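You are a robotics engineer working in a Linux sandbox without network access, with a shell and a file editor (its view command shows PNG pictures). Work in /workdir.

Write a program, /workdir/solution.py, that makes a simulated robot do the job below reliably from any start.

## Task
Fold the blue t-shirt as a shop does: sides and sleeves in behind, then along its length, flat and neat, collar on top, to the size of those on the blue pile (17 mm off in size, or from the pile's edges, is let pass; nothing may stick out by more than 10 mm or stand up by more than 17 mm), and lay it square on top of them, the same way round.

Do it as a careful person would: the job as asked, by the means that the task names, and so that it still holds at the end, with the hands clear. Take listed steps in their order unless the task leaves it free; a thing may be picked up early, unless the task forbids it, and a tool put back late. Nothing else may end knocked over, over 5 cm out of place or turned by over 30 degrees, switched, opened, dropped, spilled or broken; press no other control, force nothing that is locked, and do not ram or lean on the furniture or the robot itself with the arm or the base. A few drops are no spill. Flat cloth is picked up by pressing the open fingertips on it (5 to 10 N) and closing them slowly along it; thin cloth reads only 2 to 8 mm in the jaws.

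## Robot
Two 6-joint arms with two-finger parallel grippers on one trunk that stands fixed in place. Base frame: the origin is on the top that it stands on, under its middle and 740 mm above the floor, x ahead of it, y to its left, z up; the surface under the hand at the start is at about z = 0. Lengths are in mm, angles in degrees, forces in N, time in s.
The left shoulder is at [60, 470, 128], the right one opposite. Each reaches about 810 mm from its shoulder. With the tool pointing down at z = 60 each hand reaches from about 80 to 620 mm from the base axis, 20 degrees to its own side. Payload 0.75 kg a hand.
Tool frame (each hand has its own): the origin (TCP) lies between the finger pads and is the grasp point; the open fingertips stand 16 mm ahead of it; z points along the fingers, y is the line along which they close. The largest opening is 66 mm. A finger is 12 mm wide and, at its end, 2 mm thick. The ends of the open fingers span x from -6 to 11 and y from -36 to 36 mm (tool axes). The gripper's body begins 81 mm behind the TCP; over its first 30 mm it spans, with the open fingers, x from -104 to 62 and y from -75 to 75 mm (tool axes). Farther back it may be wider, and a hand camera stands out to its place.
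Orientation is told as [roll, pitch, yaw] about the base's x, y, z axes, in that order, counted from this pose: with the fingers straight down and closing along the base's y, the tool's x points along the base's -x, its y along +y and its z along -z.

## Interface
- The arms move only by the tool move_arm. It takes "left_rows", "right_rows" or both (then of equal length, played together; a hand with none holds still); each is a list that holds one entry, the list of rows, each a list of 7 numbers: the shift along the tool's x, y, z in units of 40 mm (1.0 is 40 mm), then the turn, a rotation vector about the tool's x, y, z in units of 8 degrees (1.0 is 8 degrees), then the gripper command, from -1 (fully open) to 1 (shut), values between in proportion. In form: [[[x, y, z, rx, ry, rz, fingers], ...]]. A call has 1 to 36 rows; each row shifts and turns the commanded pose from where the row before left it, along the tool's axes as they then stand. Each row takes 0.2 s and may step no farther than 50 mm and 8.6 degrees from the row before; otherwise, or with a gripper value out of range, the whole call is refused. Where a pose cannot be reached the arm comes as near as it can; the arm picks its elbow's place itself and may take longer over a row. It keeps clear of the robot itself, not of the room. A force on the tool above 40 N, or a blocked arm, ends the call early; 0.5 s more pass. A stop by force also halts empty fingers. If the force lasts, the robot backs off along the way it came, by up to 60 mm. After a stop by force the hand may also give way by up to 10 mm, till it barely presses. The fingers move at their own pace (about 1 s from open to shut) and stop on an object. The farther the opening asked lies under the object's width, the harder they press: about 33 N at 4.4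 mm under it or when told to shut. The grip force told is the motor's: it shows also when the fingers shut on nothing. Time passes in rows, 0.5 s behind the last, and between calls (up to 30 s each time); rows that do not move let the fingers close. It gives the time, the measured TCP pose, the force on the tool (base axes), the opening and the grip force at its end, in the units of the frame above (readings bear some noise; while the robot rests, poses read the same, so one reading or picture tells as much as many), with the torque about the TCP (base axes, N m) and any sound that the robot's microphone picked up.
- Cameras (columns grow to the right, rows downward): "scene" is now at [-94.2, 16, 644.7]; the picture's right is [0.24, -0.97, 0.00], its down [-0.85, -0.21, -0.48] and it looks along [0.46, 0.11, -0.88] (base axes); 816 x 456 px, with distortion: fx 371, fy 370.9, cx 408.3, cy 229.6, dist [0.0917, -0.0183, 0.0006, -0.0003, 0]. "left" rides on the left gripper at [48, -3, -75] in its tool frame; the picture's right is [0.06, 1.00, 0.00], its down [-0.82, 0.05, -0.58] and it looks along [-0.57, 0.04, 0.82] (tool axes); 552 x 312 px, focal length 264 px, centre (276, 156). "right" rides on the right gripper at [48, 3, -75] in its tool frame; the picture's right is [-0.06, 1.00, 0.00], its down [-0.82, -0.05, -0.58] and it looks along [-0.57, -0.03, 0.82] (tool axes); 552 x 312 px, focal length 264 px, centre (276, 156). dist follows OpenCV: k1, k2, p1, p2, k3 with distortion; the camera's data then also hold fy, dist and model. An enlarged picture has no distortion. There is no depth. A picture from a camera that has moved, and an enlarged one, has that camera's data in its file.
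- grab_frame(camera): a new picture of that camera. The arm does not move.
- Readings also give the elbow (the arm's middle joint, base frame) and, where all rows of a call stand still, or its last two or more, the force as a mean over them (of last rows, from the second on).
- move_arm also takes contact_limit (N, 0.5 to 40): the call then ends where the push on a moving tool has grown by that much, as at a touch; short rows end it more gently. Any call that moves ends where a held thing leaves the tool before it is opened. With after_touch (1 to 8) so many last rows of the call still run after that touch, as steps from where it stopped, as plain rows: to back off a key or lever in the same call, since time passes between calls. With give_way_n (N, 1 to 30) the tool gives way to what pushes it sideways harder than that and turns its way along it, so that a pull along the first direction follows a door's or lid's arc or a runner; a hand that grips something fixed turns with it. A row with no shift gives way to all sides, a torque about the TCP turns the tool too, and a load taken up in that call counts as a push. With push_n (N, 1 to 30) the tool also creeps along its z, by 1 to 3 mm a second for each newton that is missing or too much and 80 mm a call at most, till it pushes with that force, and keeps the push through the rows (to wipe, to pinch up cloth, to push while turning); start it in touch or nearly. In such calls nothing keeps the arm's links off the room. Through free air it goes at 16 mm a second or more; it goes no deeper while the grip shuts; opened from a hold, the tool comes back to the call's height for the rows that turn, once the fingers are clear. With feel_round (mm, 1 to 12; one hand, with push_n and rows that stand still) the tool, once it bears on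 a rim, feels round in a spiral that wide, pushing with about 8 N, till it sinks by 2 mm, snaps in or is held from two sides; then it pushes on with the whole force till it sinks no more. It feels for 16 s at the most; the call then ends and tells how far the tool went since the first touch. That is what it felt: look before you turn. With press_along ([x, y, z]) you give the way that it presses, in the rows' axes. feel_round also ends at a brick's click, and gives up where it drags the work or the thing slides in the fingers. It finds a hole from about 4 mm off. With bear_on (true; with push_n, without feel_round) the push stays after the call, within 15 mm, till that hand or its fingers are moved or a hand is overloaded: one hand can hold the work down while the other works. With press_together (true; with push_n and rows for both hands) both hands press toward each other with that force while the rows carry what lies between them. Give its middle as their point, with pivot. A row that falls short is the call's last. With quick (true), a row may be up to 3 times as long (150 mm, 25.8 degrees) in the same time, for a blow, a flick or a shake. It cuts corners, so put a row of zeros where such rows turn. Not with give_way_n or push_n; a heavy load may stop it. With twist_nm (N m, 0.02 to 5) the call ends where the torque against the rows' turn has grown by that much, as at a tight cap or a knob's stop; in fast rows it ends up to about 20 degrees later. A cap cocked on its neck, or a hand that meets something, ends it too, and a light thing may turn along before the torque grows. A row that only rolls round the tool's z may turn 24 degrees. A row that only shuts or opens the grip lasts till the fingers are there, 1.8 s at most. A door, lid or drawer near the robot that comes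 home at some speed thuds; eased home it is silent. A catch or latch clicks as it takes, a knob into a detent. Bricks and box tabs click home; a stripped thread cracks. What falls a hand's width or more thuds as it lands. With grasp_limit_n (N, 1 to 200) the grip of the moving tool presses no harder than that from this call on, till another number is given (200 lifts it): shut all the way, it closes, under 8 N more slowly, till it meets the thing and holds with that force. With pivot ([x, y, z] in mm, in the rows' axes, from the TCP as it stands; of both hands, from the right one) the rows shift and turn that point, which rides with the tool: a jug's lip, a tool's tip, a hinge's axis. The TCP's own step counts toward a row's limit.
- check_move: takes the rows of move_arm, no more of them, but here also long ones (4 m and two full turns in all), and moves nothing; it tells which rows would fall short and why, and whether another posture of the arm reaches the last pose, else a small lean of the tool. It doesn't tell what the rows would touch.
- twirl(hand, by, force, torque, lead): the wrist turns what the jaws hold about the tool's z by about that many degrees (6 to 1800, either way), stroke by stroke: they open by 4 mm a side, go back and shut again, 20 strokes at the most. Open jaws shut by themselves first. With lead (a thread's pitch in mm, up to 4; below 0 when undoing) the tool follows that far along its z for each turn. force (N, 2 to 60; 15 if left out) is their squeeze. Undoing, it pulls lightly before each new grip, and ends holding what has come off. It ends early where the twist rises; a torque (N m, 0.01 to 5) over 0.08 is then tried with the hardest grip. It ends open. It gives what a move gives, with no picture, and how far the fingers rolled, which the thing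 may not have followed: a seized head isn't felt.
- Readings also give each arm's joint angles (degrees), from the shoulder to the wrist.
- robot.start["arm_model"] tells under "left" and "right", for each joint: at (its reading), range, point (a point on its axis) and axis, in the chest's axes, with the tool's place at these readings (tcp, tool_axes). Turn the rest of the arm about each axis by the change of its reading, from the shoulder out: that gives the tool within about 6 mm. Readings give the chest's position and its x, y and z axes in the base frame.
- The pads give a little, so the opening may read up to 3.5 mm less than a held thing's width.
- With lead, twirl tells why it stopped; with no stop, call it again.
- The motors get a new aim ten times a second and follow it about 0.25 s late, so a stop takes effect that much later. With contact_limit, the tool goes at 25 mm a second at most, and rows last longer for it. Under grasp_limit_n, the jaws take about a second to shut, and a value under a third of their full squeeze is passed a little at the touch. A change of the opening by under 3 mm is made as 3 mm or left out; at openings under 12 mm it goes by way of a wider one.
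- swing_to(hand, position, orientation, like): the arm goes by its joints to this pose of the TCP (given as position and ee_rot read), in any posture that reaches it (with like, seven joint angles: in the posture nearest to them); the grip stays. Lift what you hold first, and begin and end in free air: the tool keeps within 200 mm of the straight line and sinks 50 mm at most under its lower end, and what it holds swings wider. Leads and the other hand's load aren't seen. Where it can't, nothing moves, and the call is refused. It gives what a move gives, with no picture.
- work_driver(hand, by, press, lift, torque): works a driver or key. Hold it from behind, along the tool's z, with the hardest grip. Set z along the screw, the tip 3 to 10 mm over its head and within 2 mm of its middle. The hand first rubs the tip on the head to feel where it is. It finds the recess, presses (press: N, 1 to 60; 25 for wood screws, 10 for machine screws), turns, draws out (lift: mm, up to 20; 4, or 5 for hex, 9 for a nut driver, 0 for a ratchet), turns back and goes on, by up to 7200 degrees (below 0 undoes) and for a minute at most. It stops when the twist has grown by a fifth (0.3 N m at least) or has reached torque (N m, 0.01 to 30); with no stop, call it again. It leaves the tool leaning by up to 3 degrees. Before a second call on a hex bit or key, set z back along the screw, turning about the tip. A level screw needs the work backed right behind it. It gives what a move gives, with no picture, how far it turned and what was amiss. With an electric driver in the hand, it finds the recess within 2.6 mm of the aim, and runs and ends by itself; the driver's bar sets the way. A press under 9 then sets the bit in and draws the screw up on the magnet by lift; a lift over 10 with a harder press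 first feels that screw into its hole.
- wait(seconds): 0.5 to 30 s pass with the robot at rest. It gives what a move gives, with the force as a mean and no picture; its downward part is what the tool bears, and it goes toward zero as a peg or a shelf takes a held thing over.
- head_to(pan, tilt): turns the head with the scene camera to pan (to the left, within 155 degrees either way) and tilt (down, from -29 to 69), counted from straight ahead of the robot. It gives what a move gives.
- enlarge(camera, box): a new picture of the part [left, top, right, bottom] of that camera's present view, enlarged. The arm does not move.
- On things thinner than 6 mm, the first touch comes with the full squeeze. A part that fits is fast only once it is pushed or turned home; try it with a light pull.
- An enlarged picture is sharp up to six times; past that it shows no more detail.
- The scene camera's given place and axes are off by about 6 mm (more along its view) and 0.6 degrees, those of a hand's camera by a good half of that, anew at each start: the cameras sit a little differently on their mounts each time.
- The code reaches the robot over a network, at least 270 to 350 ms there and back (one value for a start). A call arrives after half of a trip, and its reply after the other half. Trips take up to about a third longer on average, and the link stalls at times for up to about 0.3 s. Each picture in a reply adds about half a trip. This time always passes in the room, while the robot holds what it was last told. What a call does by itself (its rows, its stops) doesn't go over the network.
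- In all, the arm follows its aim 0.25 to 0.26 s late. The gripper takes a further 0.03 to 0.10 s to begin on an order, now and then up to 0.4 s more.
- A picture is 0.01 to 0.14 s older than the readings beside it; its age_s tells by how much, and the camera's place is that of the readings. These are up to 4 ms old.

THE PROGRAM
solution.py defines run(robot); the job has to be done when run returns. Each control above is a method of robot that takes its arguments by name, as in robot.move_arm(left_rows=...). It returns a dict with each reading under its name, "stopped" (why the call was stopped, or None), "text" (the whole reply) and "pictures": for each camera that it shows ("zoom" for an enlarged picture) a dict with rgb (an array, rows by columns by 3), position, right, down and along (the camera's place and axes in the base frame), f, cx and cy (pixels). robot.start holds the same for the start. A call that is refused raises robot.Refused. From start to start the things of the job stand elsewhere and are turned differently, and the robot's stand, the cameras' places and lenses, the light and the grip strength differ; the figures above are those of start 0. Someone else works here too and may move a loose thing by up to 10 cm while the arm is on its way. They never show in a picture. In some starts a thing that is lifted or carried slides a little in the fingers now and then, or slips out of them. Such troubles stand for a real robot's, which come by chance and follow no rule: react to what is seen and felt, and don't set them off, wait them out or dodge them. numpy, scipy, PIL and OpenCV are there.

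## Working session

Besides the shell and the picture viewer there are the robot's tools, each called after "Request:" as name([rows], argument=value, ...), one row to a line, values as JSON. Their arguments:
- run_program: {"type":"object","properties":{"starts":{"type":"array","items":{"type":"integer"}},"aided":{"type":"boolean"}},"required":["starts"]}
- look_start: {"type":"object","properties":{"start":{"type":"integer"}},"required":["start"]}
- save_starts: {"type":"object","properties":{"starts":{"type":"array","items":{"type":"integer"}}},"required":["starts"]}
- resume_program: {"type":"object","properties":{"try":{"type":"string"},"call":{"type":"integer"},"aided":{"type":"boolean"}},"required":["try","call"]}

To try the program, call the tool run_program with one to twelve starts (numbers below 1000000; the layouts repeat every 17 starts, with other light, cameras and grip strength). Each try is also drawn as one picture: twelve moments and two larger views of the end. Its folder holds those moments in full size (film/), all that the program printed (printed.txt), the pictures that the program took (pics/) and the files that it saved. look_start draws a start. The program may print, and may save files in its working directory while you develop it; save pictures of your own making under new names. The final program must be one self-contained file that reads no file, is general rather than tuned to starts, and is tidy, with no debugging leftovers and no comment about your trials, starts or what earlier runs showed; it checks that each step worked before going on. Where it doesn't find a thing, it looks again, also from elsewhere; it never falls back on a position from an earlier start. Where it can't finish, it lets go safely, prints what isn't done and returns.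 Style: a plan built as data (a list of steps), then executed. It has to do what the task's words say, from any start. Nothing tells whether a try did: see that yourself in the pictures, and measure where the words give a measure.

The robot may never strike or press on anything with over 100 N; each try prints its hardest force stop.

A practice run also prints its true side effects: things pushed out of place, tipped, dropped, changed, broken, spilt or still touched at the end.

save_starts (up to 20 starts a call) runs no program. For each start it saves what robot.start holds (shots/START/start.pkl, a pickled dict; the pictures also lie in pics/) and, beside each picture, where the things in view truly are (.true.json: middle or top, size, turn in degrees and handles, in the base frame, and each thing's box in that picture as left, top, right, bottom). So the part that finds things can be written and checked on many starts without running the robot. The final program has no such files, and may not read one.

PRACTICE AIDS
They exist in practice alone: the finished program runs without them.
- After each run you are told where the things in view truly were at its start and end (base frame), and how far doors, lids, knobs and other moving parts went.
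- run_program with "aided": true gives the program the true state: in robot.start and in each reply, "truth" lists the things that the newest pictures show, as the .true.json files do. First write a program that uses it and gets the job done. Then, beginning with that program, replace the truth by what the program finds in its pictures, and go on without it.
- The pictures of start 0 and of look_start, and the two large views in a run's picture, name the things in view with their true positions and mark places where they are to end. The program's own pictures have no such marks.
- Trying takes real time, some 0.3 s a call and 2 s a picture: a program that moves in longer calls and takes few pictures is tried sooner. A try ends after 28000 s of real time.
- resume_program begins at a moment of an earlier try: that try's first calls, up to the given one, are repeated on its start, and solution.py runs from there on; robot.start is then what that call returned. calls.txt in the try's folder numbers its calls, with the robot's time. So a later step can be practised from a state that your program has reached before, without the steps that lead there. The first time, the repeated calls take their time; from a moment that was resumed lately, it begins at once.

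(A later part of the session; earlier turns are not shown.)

View /tmp/sheet0.png

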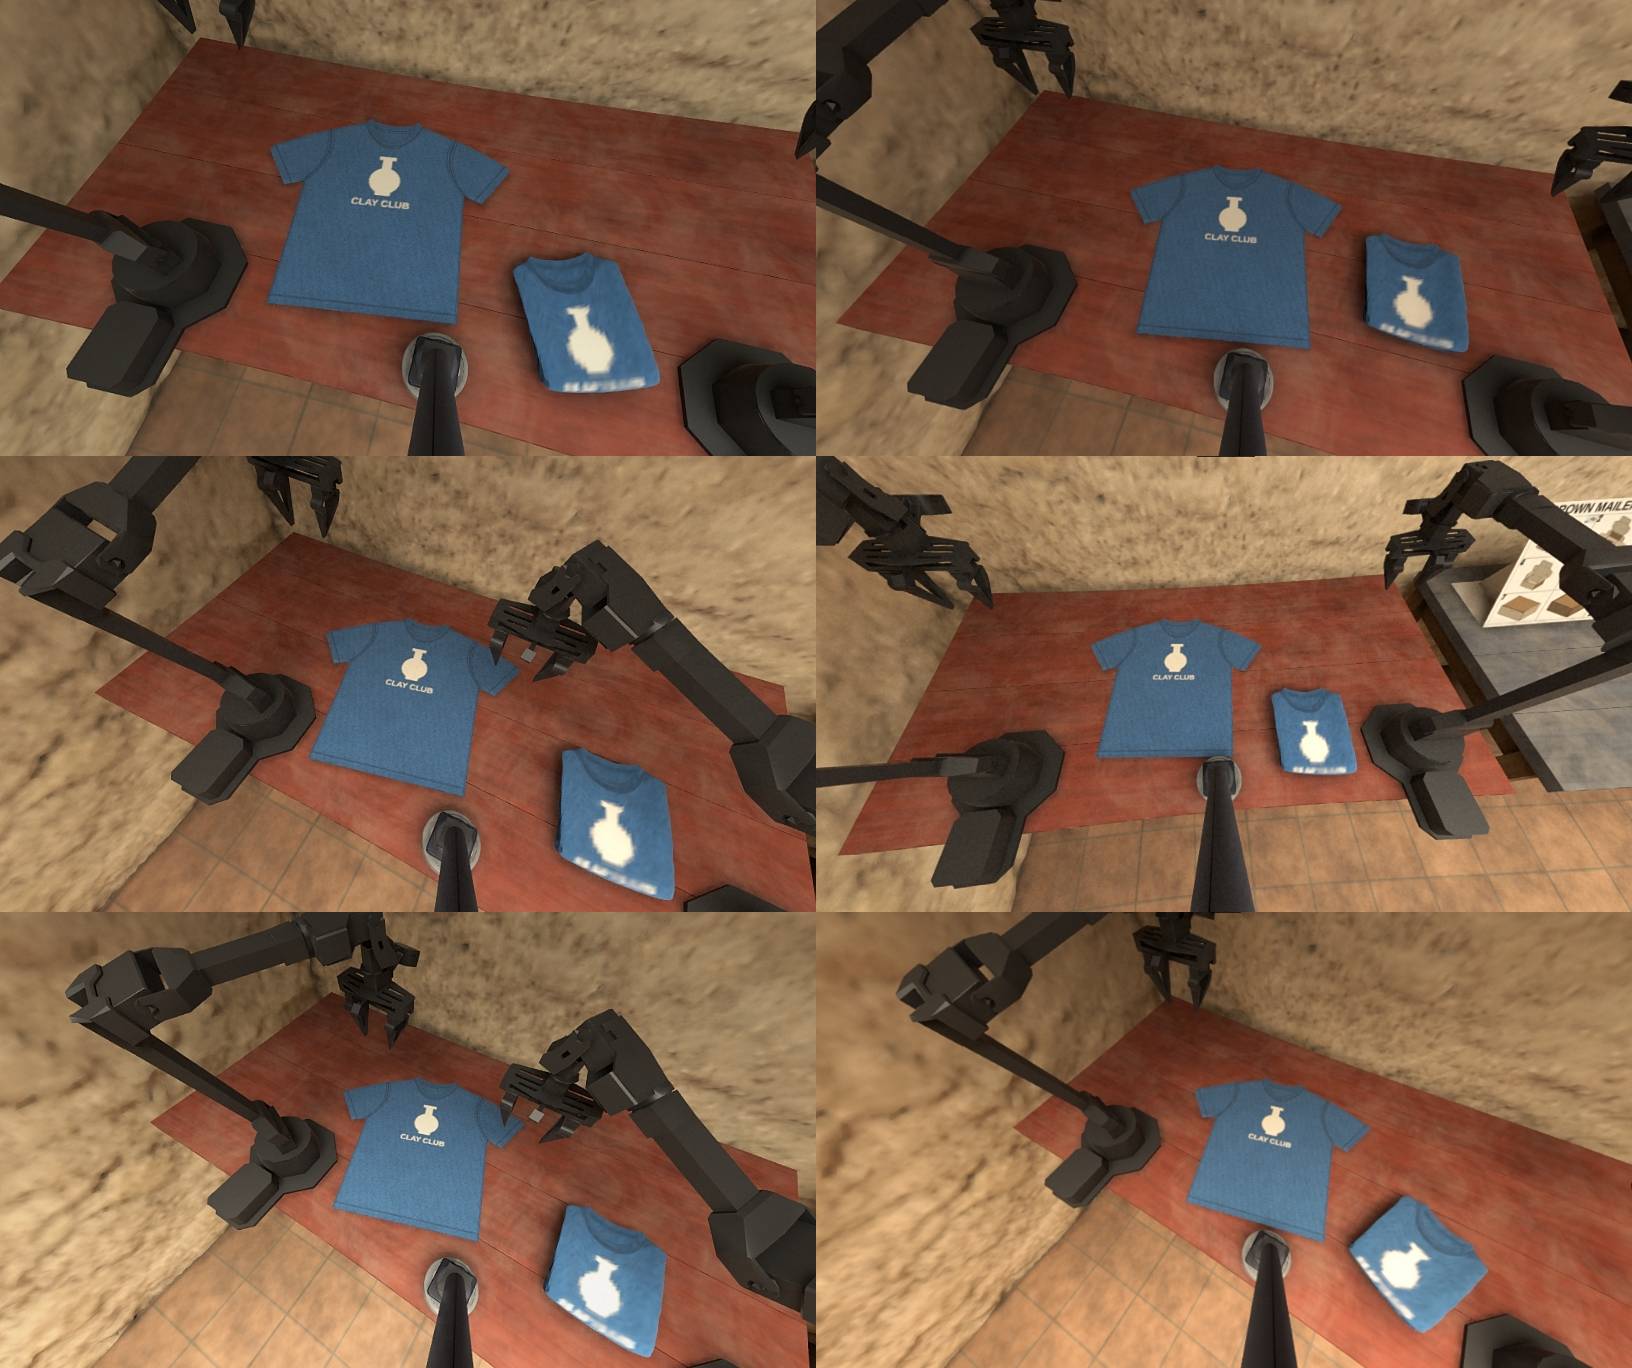

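View /tmp/sheet1.png

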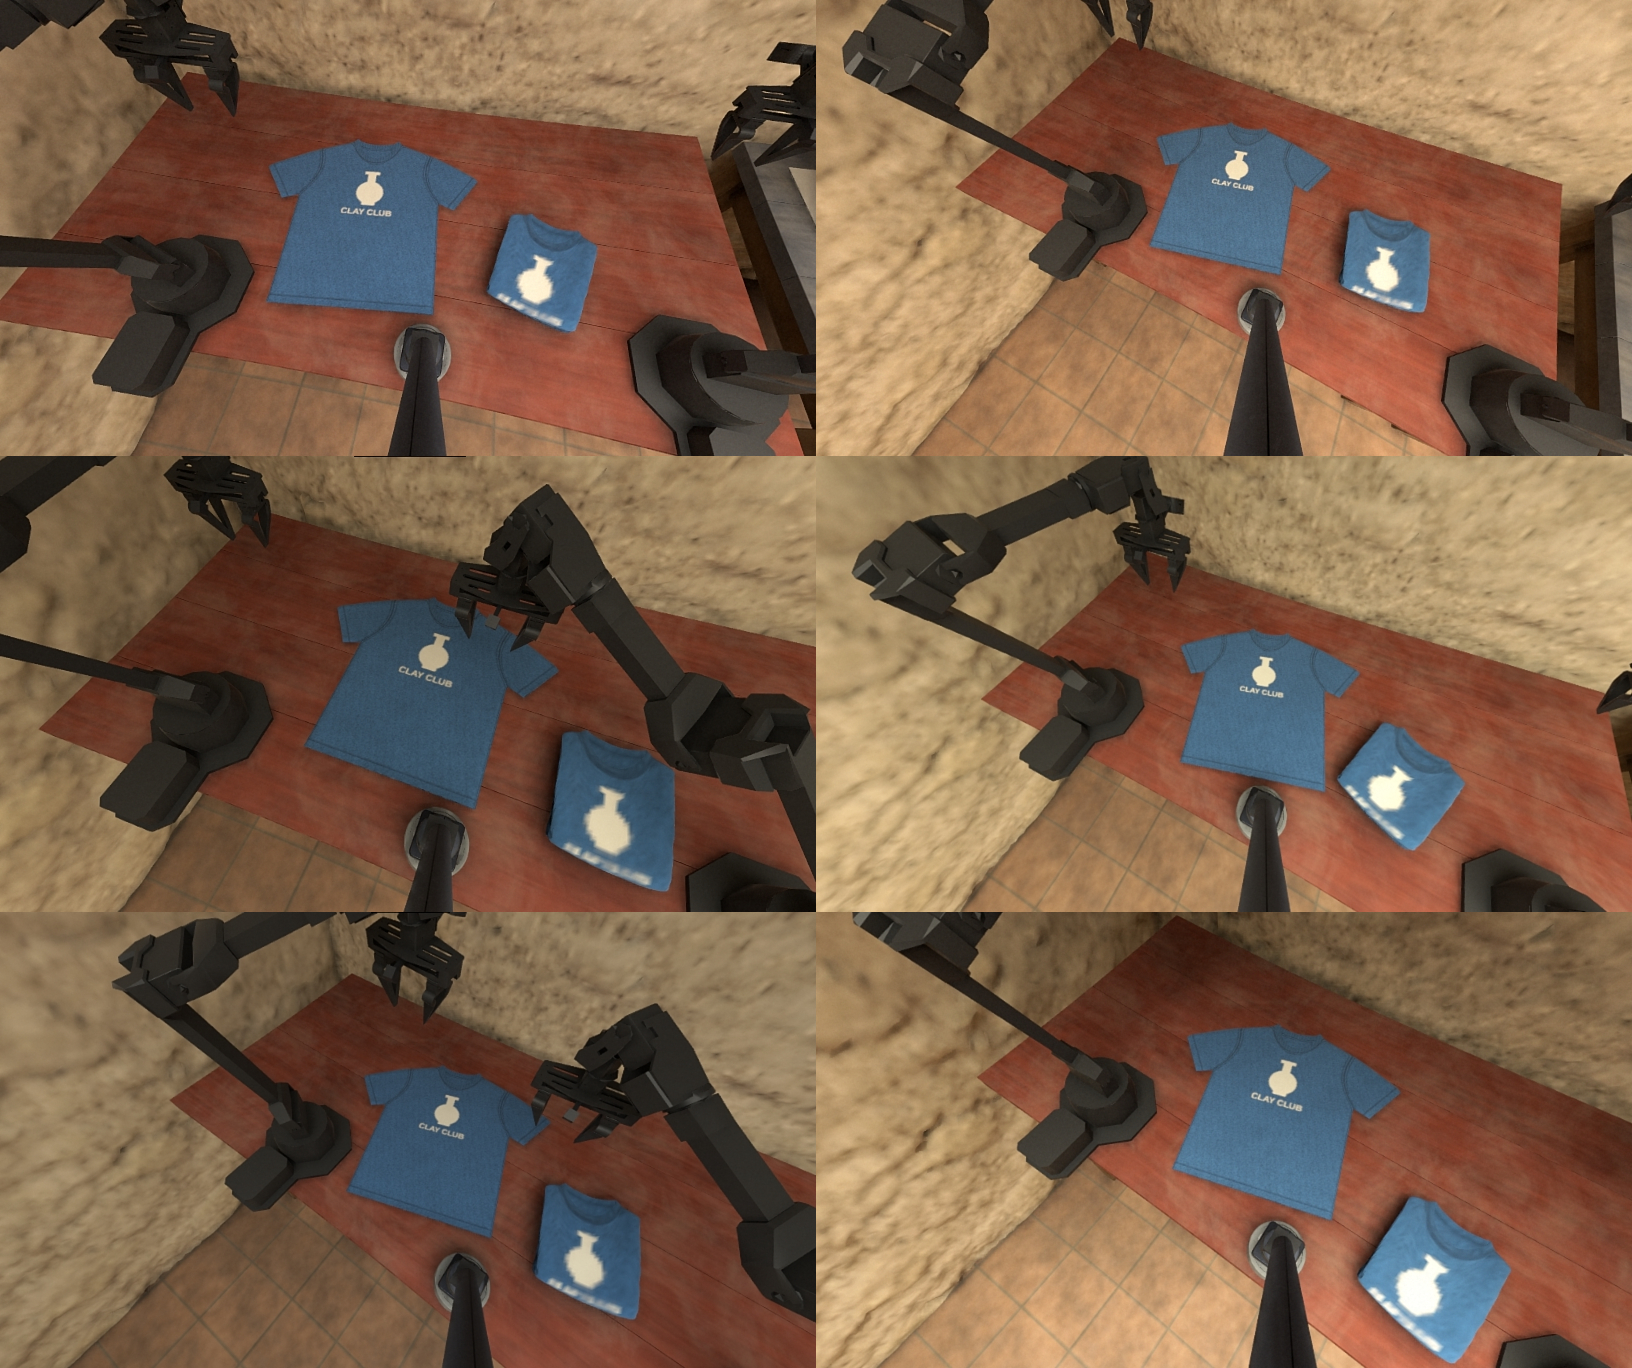

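View /tmp/sheet2.png

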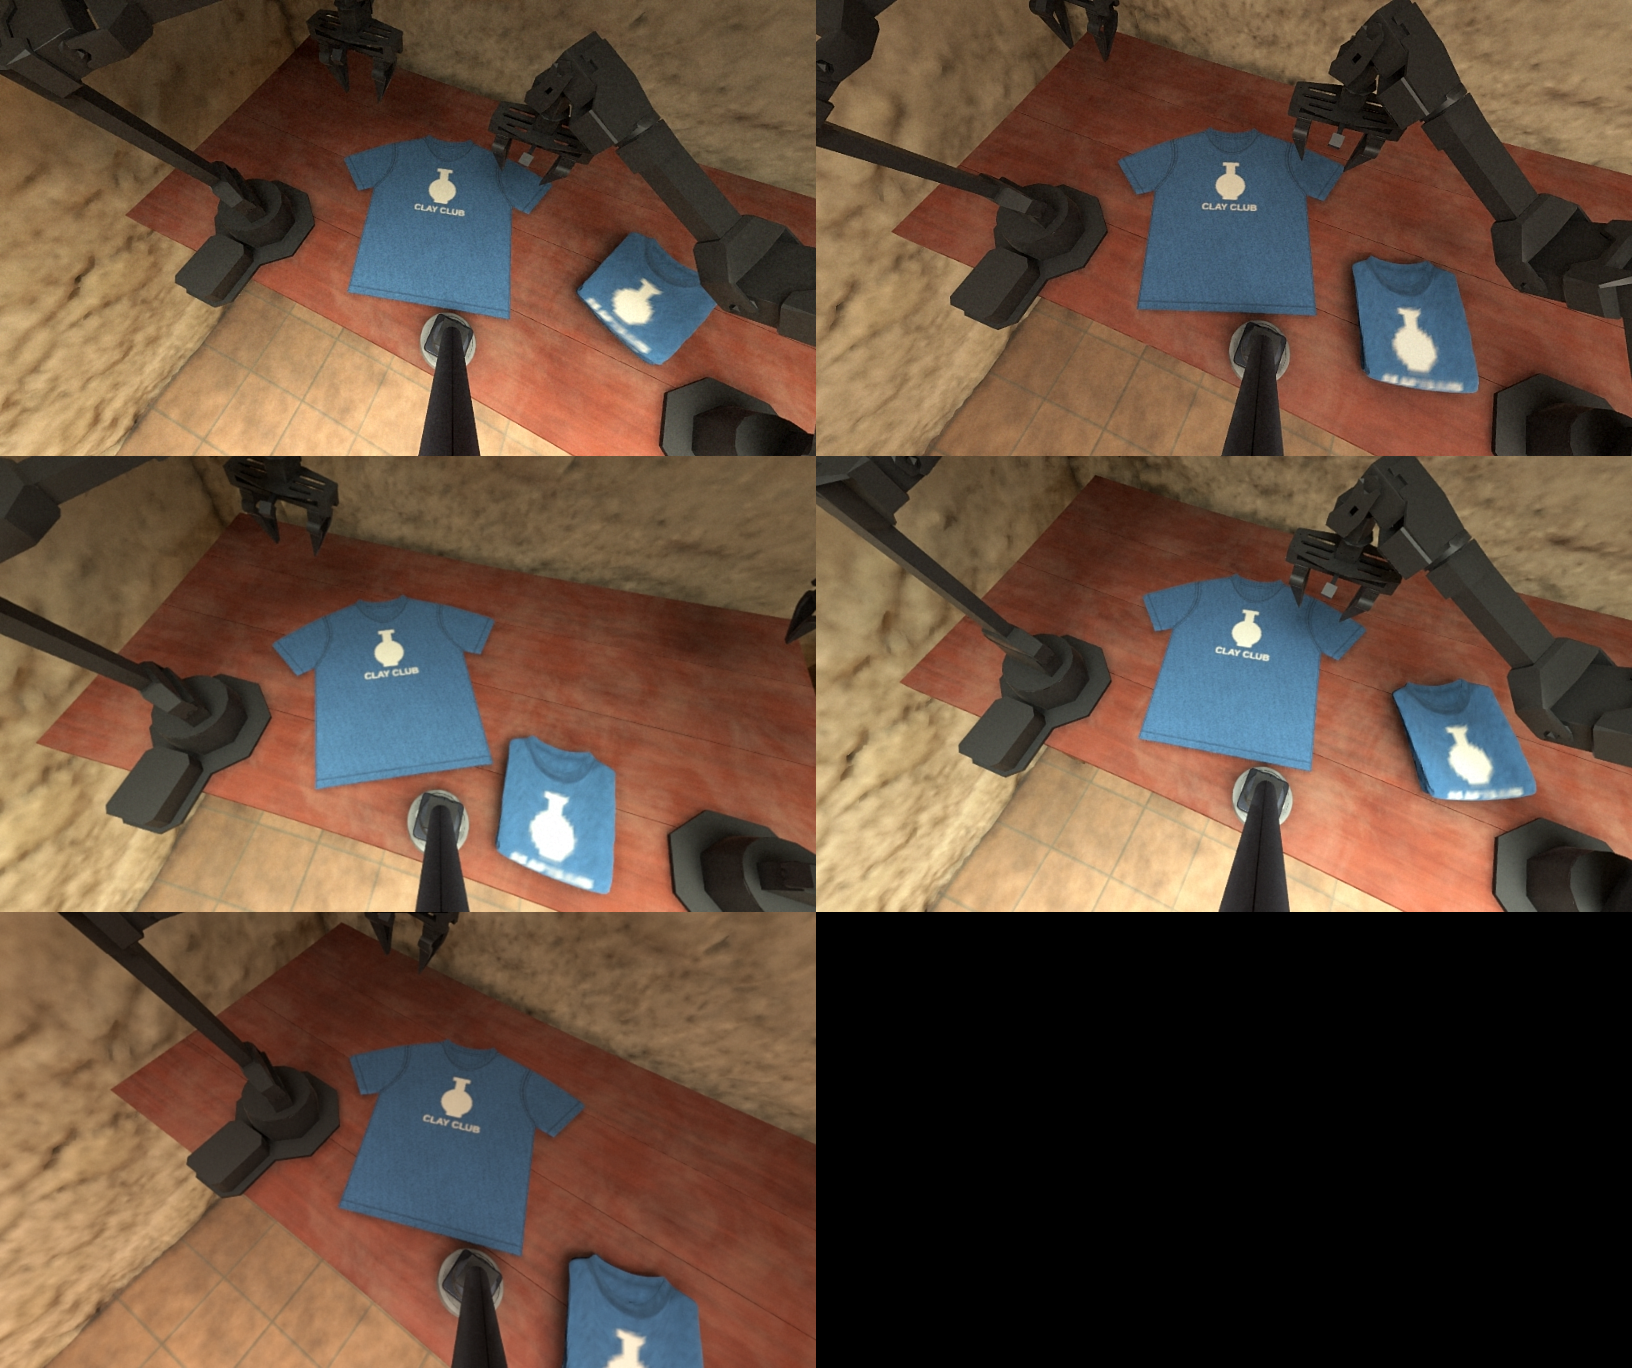

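```bash
cd /workdir; cat > /tmp/geo.py <<'E'
import pickle, numpy as np, cv2, json
def project(p,P):
    d=P-p['position']; x=d@p['right']; y=d@p['down']; z=d@p['along']
    x=x/z;y=y/z
    if 'dist' in p and p['dist'] is not None:
        k1,k2,p1,p2,k3=p['dist']; r2=x*x+y*y; g=1+k1*r2+k2*r2*r2+k3*r2**3
        x,y=x*g+2*p1*x*y+p2*(r2+2*x*x), y*g+p1*(r2+2*y*y)+2*p2*x*y
    return p['cx']+p['f']*x, p['cy']+p.get('fy',p['f'])*y
def top(p,z=0,x0=-200,x1=850,y0=-850,y1=900,s=2):
    X,Y=np.meshgrid(np.arange(x1,x0,-s),np.arange(y1,y0,-s),indexing='ij')
    u,v=project(p,np.stack([X,Y,np.full(X.shape,z)],-1).astype(float))
    return cv2.remap(p['rgb'],u.astype('f4'),v.astype('f4'),cv2.INTER_LINEAR)
if __name__=='__main__':
    ims=[]
    for i in range(17):
        s=pickle.load(open(f'shots/{i}/start.pkl','rb'))
        p=s['pictures']['scene']
        print(i,s['arm_model']['left']['point'][0],s['arm_model']['right']['point'][0],s['chest position'],p['position'],p['f'],p['dist'],s['head pan, tilt'],s['left_position'],s['left_ee_rot'],s['right_position'],s['right_ee_rot'],s['pictures']['left']['f'])
        im=top(p,s=3).copy()
        for x in range(-100,900,100): cv2.line(im,(0,int((850-x)/3)),(8,int((850-x)/3)),(255,255,0))
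        for sy in (470,-470): cv2.circle(im,(int((900-sy)/3),int((850-60)/3)),int(595/3),(0,255,0),1)
        ims.append(im)
    W=np.vstack([np.hstack(ims[k*3:k*3+3]) for k in range(3)])
    cv2.imwrite('/tmp/top0.png',W[...,::-1])
    W=np.vstack([np.hstack((ims+[ims[0]*0])[9+k*3:9+k*3+3]) for k in range(3)])
    cv2.imwrite('/tmp/top1.png',W[...,::-1])
E
python3 /tmp/geo.py
```

```text
0 [60.0, 470.0, -48.0] [60.0, -470.0, -48.0] [-0.1, -0.1, 127.9] [-94.2  16.  644.7] 371.0 [ 0.0917 -0.0183  0.0006 -0.0003  0.    ] [13.7, 61.5] [316.0, 381.3, 308.8] [0.2, 0.7, -0.1] [395.6, -469.7, 203.4] [0.0, 0.8, -0.1] 264.4
1 [60.0, 470.0, -48.0] [60.0, -470.0, -48.0] [-0.2, 0.1, 128.0] [-89.6  17.  649.4] 329.4 [ 0.0917 -0.0183  0.0006 -0.0003  0.    ] [13.6, 57.6] [376.9, 459.0, 253.5] [0.0, 0.8, 0.0] [395.4, -469.7, 203.2] [0.0, 0.8, 0.2] 264.4
2 [60.0, 470.0, -48.0] [60.0, -470.0, -48.0] [-0.1, 0.1, 127.9] [-95.1  32.1 649.4] 311.4 [ 0.0917 -0.0183  0.0006 -0.0003  0.    ] [26.3, 57.6] [316.3, 437.5, 328.3] [0.2, 0.7, -0.1] [288.9, 2.2, 206.0] [-0.6, 0.4, 0.2] 264.4
3 [60.0, 470.0, -48.0] [60.0, -470.0, -48.0] [-0.1, -0.1, 127.9] [-92.2  -5.1 645. ] 260.8 [ 0.0917 -0.0183  0.0006 -0.0003  0.    ] [-4.4, 61.2] [327.7, 445.8, 273.0] [0.2, 0.8, 0.0] [395.6, -469.1, 203.8] [-0.1, 0.8, 0.2] 264.4
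4 [60.0, 470.0, -48.0] [60.0, -470.0, -48.0] [0.0, 0.1, 127.9] [-99.3  39.3 649.3] 285.2 [ 0.0917 -0.0183  0.0006 -0.0003  0.    ] [32.9, 57.8] [307.1, 359.8, 247.6] [0.4, 0.7, 0.0] [289.7, 12.0, 201.5] [-1.2, 0.5, 0.1] 264.4
5 [60.0, 470.0, -48.0] [60.0, -470.0, -48.0] [-0.0, 0.1, 127.8] [-101.7   35.8  645.3] 259.6 [ 0.0917 -0.0183  0.0006 -0.0003  0.    ] [31.5, 61.0] [304.0, 387.2, 300.4] [0.1, 0.6, 0.0] [395.5, -469.1, 203.5] [0.1, 0.8, -0.1] 264.4
6 [60.0, 470.0, -48.0] [60.0, -470.0, -48.0] [-0.0, -0.2, 128.0] [-93.   12.8 645.2] 326.6 [ 0.0917 -0.0183  0.0006 -0.0003  0.    ] [10.8, 61.1] [270.5, 390.9, 286.4] [0.3, 0.6, 0.0] [395.5, -471.0, 203.1] [-0.2, 0.8, -0.2] 264.4
7 [60.0, 470.0, -48.0] [60.0, -470.0, -48.0] [0.0, 0.0, 128.0] [-104.8   27.7  639.5] 271.0 [ 0.0917 -0.0183  0.0006 -0.0003  0.    ] [26.7, 66.0] [320.5, 466.1, 296.0] [0.2, 0.6, 0.0] [395.8, -469.6, 203.5] [0.1, 0.7, 0.1] 264.4
8 [60.0, 470.0, -48.0] [60.0, -470.0, -48.0] [0.2, -0.0, 127.9] [-94.6  24.7 646.9] 355.5 [ 0.0917 -0.0183  0.0006 -0.0003  0.    ] [20.7, 59.7] [326.8, 476.4, 229.3] [0.0, 0.7, -0.1] [288.2, 14.4, 204.1] [-0.9, 0.5, 0.2] 264.4
9 [60.0, 470.0, -48.0] [60.0, -470.0, -48.0] [0.1, -0.0, 128.0] [-96.   32.2 648.6] 272.9 [ 0.0917 -0.0183  0.0006 -0.0003  0.    ] [26.7, 58.2] [311.5, 398.3, 235.6] [0.2, 0.6, 0.0] [394.9, -470.3, 203.1] [-0.1, 0.9, 0.2] 264.4
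10 [60.0, 470.0, -48.0] [60.0, -470.0, -48.0] [0.1, 0.0, 128.1] [-103.    41.2  647.3] 300.3 [ 0.0917 -0.0183  0.0006 -0.0003  0.    ] [35.9, 59.4] [273.1, 317.8, 322.4] [0.4, 0.3, -0.1] [288.8, 4.4, 204.6] [-0.9, 0.4, 0.2] 264.4
11 [60.0, 470.0, -48.0] [60.0, -470.0, -48.0] [0.0, -0.0, 128.0] [-109.    36.1  640.1] 327.3 [ 0.0917 -0.0183  0.0006 -0.0003  0.    ] [35.3, 65.6] [301.1, 468.4, 325.9] [0.1, 0.8, 0.0] [395.7, -469.0, 203.2] [0.1, 0.8, 0.2] 264.4
12 [60.0, 470.0, -48.0] [60.0, -470.0, -48.0] [-0.1, 0.1, 128.1] [-101.6   28.6  642.3] 314.4 [ 0.0917 -0.0183  0.0006 -0.0003  0.    ] [26.1, 63.6] [303.3, 322.8, 242.1] [0.4, 0.7, -0.1] [288.8, 0.9, 204.6] [-0.9, 0.5, 0.2] 264.4
13 [60.0, 470.0, -48.0] [60.0, -470.0, -48.0] [0.1, -0.1, 127.9] [-99.8  25.9 642.7] 344.3 [ 0.0917 -0.0183  0.0006 -0.0003  0.    ] [23.3, 63.2] [310.2, 443.8, 258.1] [0.2, 0.7, 0.0] [288.2, 15.0, 205.8] [-0.5, 0.2, 0.2] 264.4
14 [60.0, 470.0, -48.0] [60.0, -470.0, -48.0] [0.0, -0.0, 127.9] [-94.7  20.  645.2] 341.4 [ 0.0917 -0.0183  0.0006 -0.0003  0.    ] [17.1, 61.1] [319.2, 332.8, 262.2] [0.4, 0.7, -0.2] [395.2, -469.9, 203.2] [-0.2, 0.8, 0.0] 264.4
15 [60.0, 470.0, -48.0] [60.0, -470.0, -48.0] [-0.0, -0.1, 127.9] [-100.    26.1  642.5] 343.1 [ 0.0917 -0.0183  0.0006 -0.0003  0.    ] [23.5, 63.3] [392.1, 456.4, 294.3] [0.1, 0.7, 0.0] [289.0, 11.9, 207.3] [-0.6, 0.3, 0.2] 264.4
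16 [60.0, 470.0, -48.0] [60.0, -470.0, -48.0] [0.1, -0.0, 127.9] [-106.9   39.5  643.3] 351.1 [ 0.0917 -0.0183  0.0006 -0.0003  0.    ] [36.6, 62.6] [325.6, 364.7, 251.7] [0.3, 0.7, -0.1] [395.6, -471.1, 202.9] [-0.1, 0.8, 0.1] 264.4
```

View /tmp/top0.png

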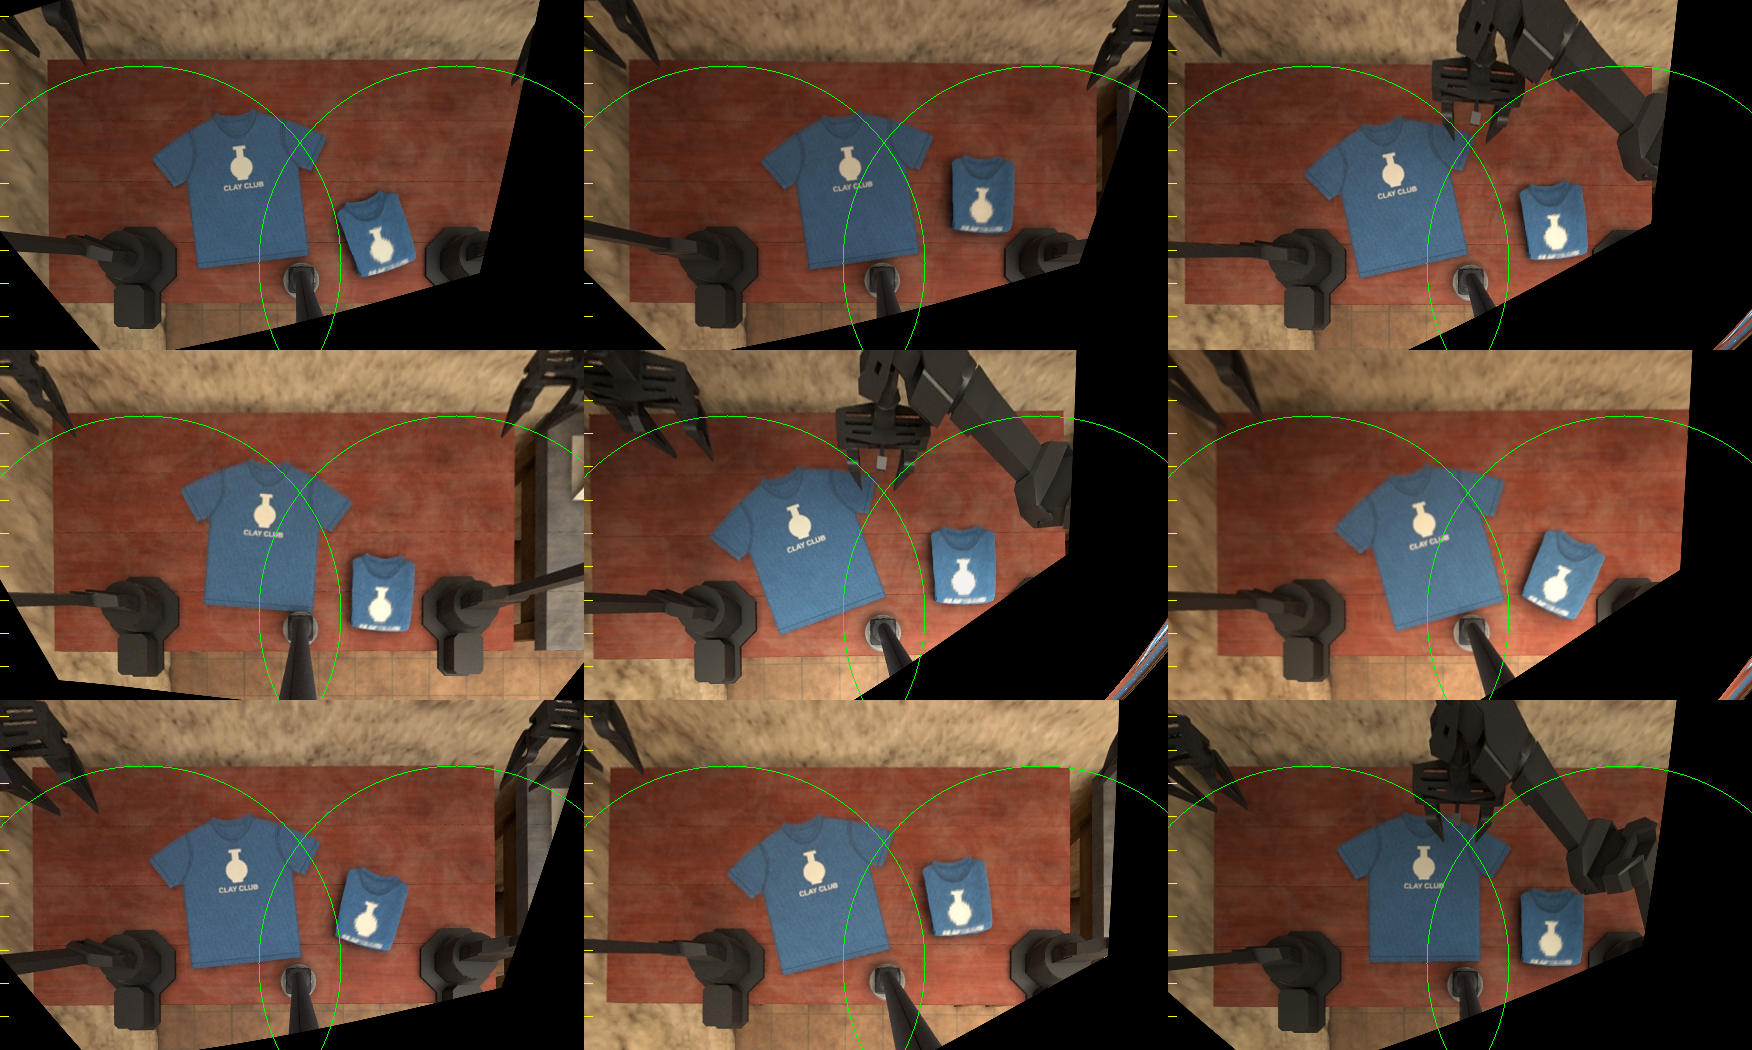

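View /tmp/top1.png

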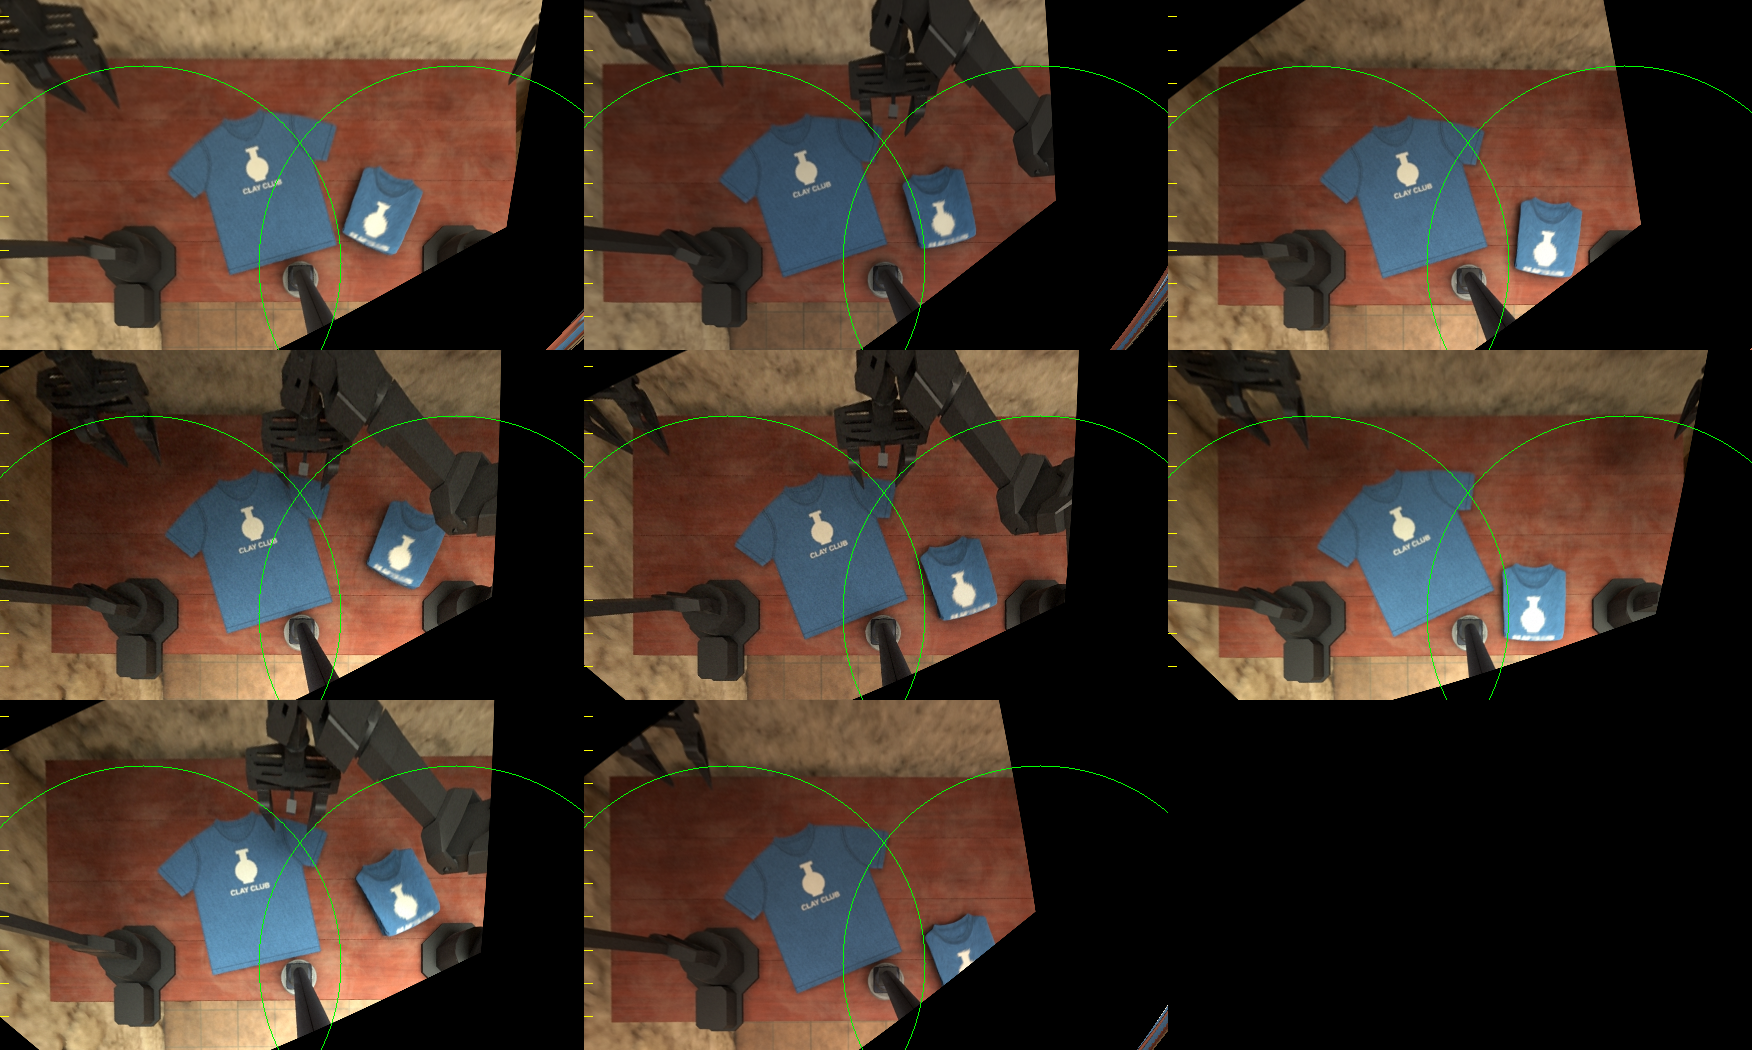

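```bash
cd /workdir; which gcc g++ cc clang rustc go; python3 -c "
import numpy, scipy, cv2, PIL; print(numpy.__version__, scipy.__version__, cv2.__version__, PIL.__version__)
import importlib
for m in ['numba','matplotlib','mujoco','skimage','torch','jax']:
    try: importlib.import_module(m); print(m,'yes')
    except Exception as e: print(m,'no')"
mkdir -p dev; cat > dev/lib0.py <<'E'
import numpy as np, cv2, time, pickle
from scipy.spatial.transform import Rotation as Rot
R0=np.diag([-1.,1,-1])
def rpy(r): return Rot.from_euler('xyz',r,degrees=True).as_matrix()@R0
def to_rpy(R): return Rot.from_matrix(R@R0).as_euler('xyz',degrees=True)
def show(tag,r,hands=('left','right')):
    s=f"{tag} t={r.get('time_s')} stop={r.get('stopped')} pics={list(r.get('pictures',{}))}"
    for h in hands:
        if h+'_position' in r: s+=f"\n   {h} p={r[h+'_position']} r={r[h+'_ee_rot']} F={r[h+'_contact_force']} w={r[h+'_gripper_width']} gf={r[h+'_gripper_force']} q={r[h+'_joint angles']}"
    print(s,flush=True)
class Bot:
    def __init__(s,robot):
        s.robot=robot; r=robot.start; s.last=r
        s.p={h:np.array(r[h+'_position'],float) for h in('left','right')}
        s.R={h:rpy(r[h+'_ee_rot']) for h in('left','right')}
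        s.g={h:(-1. if r[h+'_gripper_width']>30 else 1.) for h in('left','right')}
    def go(s,step=30,n=None,tag='',**kw):
        tg={h:kw.pop(h) for h in('left','right') if h in kw}
        need=1; D={}
        for h,(p,R,g) in tg.items():
            p=s.p[h] if p is None else np.array(p,float); R=s.R[h] if R is None else R; g=s.g[h] if g is None else g
            rv=Rot.from_matrix(s.R[h].T@R).as_rotvec(degrees=True); D[h]=(p,rv,g)
            need=max(need,int(np.ceil(np.linalg.norm(p-s.p[h])/step)),int(np.ceil(np.linalg.norm(rv)/8)))
        n=max(n or 1,need); rows={}
        for h,(p,rv,g) in D.items():
            d=(p-s.p[h])/n; R=s.R[h]; rows[h]=[]
            for i in range(n):
                rows[h].append([*map(float,R.T@d/40),*map(float,rv/n/8),float(s.g[h]+(g-s.g[h])*(i+1)/n)])
                R=R@Rot.from_rotvec(rv/n,degrees=True).as_matrix()
            s.p[h],s.R[h],s.g[h]=p,R,g
        for i in range(0,n,36):
            t=time.time()
            r=s.robot.move_arm(**{h+'_rows':[v[i:i+36]] for h,v in rows.items()},**kw)
            show(f"{tag} n={n} {kw} real={time.time()-t:.1f} cmd={[(h,s.p[h].round(1).tolist()) for h in tg]}",r,tg)
        s.last=r
        return r
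E
cat dev/lib0.py > solution.py; cat >> solution.py <<'E'
def run(robot):
    b=Bot(robot)
    t=[t for t in robot.start['truth']['things'] if t['name']=='blue t-shirt'][0] if isinstance(robot.start['truth'],dict) else [t for t in robot.start['truth'] if t['name']=='blue t-shirt'][0]
    print(robot.start['truth'])
    r=robot.head_to(pan=5,tilt=62); print(r['text'])
    robot.enlarge(camera='scene',box=[220,100,500,330])
    for i in range(2): r=b.go(left=(None,None,None),right=(None,None,None),tag='still')
    print(r['text'])
    c=np.array(t['own_corners'],float)
    hemL,hemR=c[0],c[1]; v=(hemL-hemR)/np.linalg.norm(hemL-hemR); u=np.array([v[1],-v[0],0])
    neck=np.array(t['neck'],float)
    pL=neck+v*95-u*15; pL[2]=0
    b.go(left=(pL+[0,0,60],rpy([0,0,7]),-1),tag='above')
    robot.grab_frame(camera='left')
    b.go(left=(pL+[0,0,25],None,None),tag='near',step=10)
    r=b.go(left=(None,None,None),n=8,push_n=7,tag='push'); print(r['text'])
    robot.grab_frame(camera='left'); robot.grab_frame(camera='scene')
    r=b.go(left=(None,None,1),n=10,push_n=7,tag='close'); print(r['text'])
    robot.grab_frame(camera='left'); robot.grab_frame(camera='scene')
    b.go(left=(pL+[0,0,125],None,None),tag='lift',step=20)
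    robot.grab_frame(camera='left'); robot.grab_frame(camera='scene')
    b.go(left=(pL+[-150,0,325],None,None),tag='lift',step=20)
    robot.grab_frame(camera='left'); robot.grab_frame(camera='scene')
    b.go(left=(pL+[-150,0,525],None,None),tag='lift',step=20)
    robot.grab_frame(camera='left'); robot.grab_frame(camera='scene')
E
```

```text
2.3.5 1.16.1 4.12.0 12.3.0
numba no
matplotlib no
mujoco yes
skimage no
torch no
jax no
which: no gcc in (/usr/local/sbin:/usr/local/bin:/usr/sbin:/usr/bin:/sbin:/bin)
which: no g++ in (/usr/local/sbin:/usr/local/bin:/usr/sbin:/usr/bin:/sbin:/bin)
which: no cc in (/usr/local/sbin:/usr/local/bin:/usr/sbin:/usr/bin:/sbin:/bin)
which: no clang in (/usr/local/sbin:/usr/local/bin:/usr/sbin:/usr/bin:/sbin:/bin)
which: no rustc in (/usr/local/sbin:/usr/local/bin:/usr/sbin:/usr/bin:/sbin:/bin)
which: no go in (/usr/local/sbin:/usr/local/bin:/usr/sbin:/usr/bin:/sbin:/bin)
```

Request:
run_program(starts=[0], aided=true)

```text
start 0: the program ran to its end; ended at 29 s after 22 calls; force stops 0; side effects: club tee is still touched; picture: runs/002_start0/film.png
truly, at the start (base frame, mm): blue t-shirt middle [290.0, 169.0, 2.0], its own corners (two of the hem, then the upper outer ends) [[40.0, 306.0, 2.0], [80.0, -24.0, 2.0], [434.0, -68.0, 3.0], [374.0, 433.0, 3.0]], the middle of its top edge [491.0, 193.0, 2.0], 100% lying open; folded blue t-shirt middle [136.0, -213.0, 31.0], turned -72.0 degrees; folded blue t-shirt middle [150.0, -214.0, 10.0], turned -74.0 degrees
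truly, at the end (base frame, mm): blue t-shirt middle [292.0, 274.0, 157.0], its own corners (two of the hem, then the upper outer ends) [[210.0, 397.0, 5.0], [262.0, 101.0, 4.0], [376.0, 332.0, 67.0], [258.0, 305.0, 217.0]], the middle of its top edge [313.0, 325.0, 312.0], 28% lying open; folded blue t-shirt middle [136.0, -213.0, 31.0], turned -72.0 degrees; folded blue t-shirt middle [150.0, -214.0, 10.0], turned -74.0 degrees
.2]
left_mean force: [0.71, -0.36, 8.75]
left_wrist_torque: [-0.26, 0.04, -0.18]
left_gripper_width: 65.7
left_gripper_force: 0.0
left_joint angles: [24.4, 26.2, 0.0, 93.8, -0.1, 59.2, 30.9]
left_elbow: [229.0, 393.1, 371.0]
right_position: [395.4, -469.3, 203.1]
right_ee_rot: [0.1, 0.8, -0.1]
right_contact_force: [0.4, 1.2, 1.2]
right_mean force: [0.58, 0.1, 0.51]
right_wrist_torque: [-0.06, 0.05, -0.01]
right_gripper_width: 66.0
right_gripper_force: 0.1
right_joint angles: [0.0, -3.8, 0.0, 99.2, 0.1, 85.4, 0.1]
right_elbow: [100.0, -469.9, 431.1]
left joints allow a turn about the tool's z of: [200.0, -140.0]
chest position: [-0.1, -0.1, 127.9]
chest axes: [[1.0, 0.0, 0.0002], [0.0, 1.0, 0.0001], [-0.0002, -0.0001, 1.0]]
head pan, tilt: [4.9, 62.0]
close n=10 {'push_n': 7} real=49.4 cmd=[('left', [464.7, 285.5, 25.0])] t=17.9 stop=None pics=[]
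   left p=[468.3, 281.9, 18.7] r=[-0.5, -0.9, 6.9] F=[0.7, -1.3, 11.4] w=1.2 gf=32.9 q=[24.8, 26.5, 0.0, 93.9, 0.0, 58.6, 31.6]
time_s: 17.9
left_position: [468.3, 281.9, 18.7]
left_ee_rot: [-0.5, -0.9, 6.9]
left_contact_force: [0.7, -1.3, 11.4]
left_mean force: [0.19, -1.25, 9.29]
left_wrist_torque: [0.08, 0.39, 0.02]
left_gripper_width: 1.2
left_gripper_force: 32.9
left_joint angles: [24.8, 26.5, 0.0, 93.9, 0.0, 58.6, 31.6]
left_elbow: [230.1, 392.1, 370.0]
right_position: [395.4, -469.3, 203.1]
right_ee_rot: [0.2, 0.8, -0.1]
right_contact_force: [-0.6, 0.2, 0.1]
right_mean force: [0.37, 0.15, 0.28]
right_wrist_torque: [-0.05, 0.03, 0.0]
right_gripper_width: 66.0
right_gripper_force: 0.1
right_joint angles: [0.0, -3.8, 0.0, 99.2, 0.2, 85.4, 0.1]
right_elbow: [100.0, -469.9, 431.1]
left joints allow a turn about the tool's z of: [200.0, -140.0]
chest position: [-0.1, -0.1, 127.9]
chest axes: [[1.0, 0.0, 0.0001], [0.0, 1.0, 0.0001], [-0.0001, -0.0001, 1.0]]
head pan, tilt: [4.9, 62.0]
lift n=5 {} real=12.8 cmd=[('left', [464.7, 285.5, 125.0])] t=20.8 stop=None pics=[]
   left p=[462.0, 287.4, 96.4] r=[1.0, 1.3, 7.1] F=[-0.4, 0.0, -6.6] w=1.2 gf=32.8 q=[24.5, 20.7, 0.0, 87.0, -0.2, 74.0, 31.6]
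lift n=13 {} real=21.3 cmd=[('left', [314.7, 285.5, 325.0])] t=25.2 stop=None pics=[]
   left p=[315.0, 283.8, 302.1] r=[1.0, 0.7, 6.9] F=[0.6, 0.7, -6.0] w=1.2 gf=32.6 q=[36.3, -6.0, 0.0, 82.6, -0.2, 104.6, 43.0]
lift n=10 {} real=10.8 cmd=[('left', [314.7, 285.5, 525.0])] t=28.0 stop=None pics=[]
   left p=[312.5, 284.9, 400.2] r=[0.3, -0.1, 7.0] F=[-7.3, 5.5, -11.6] w=1.2 gf=33.0 q=[36.4, 1.9, 0.0, 52.7, -0.3, 125.6, 43.2]
```

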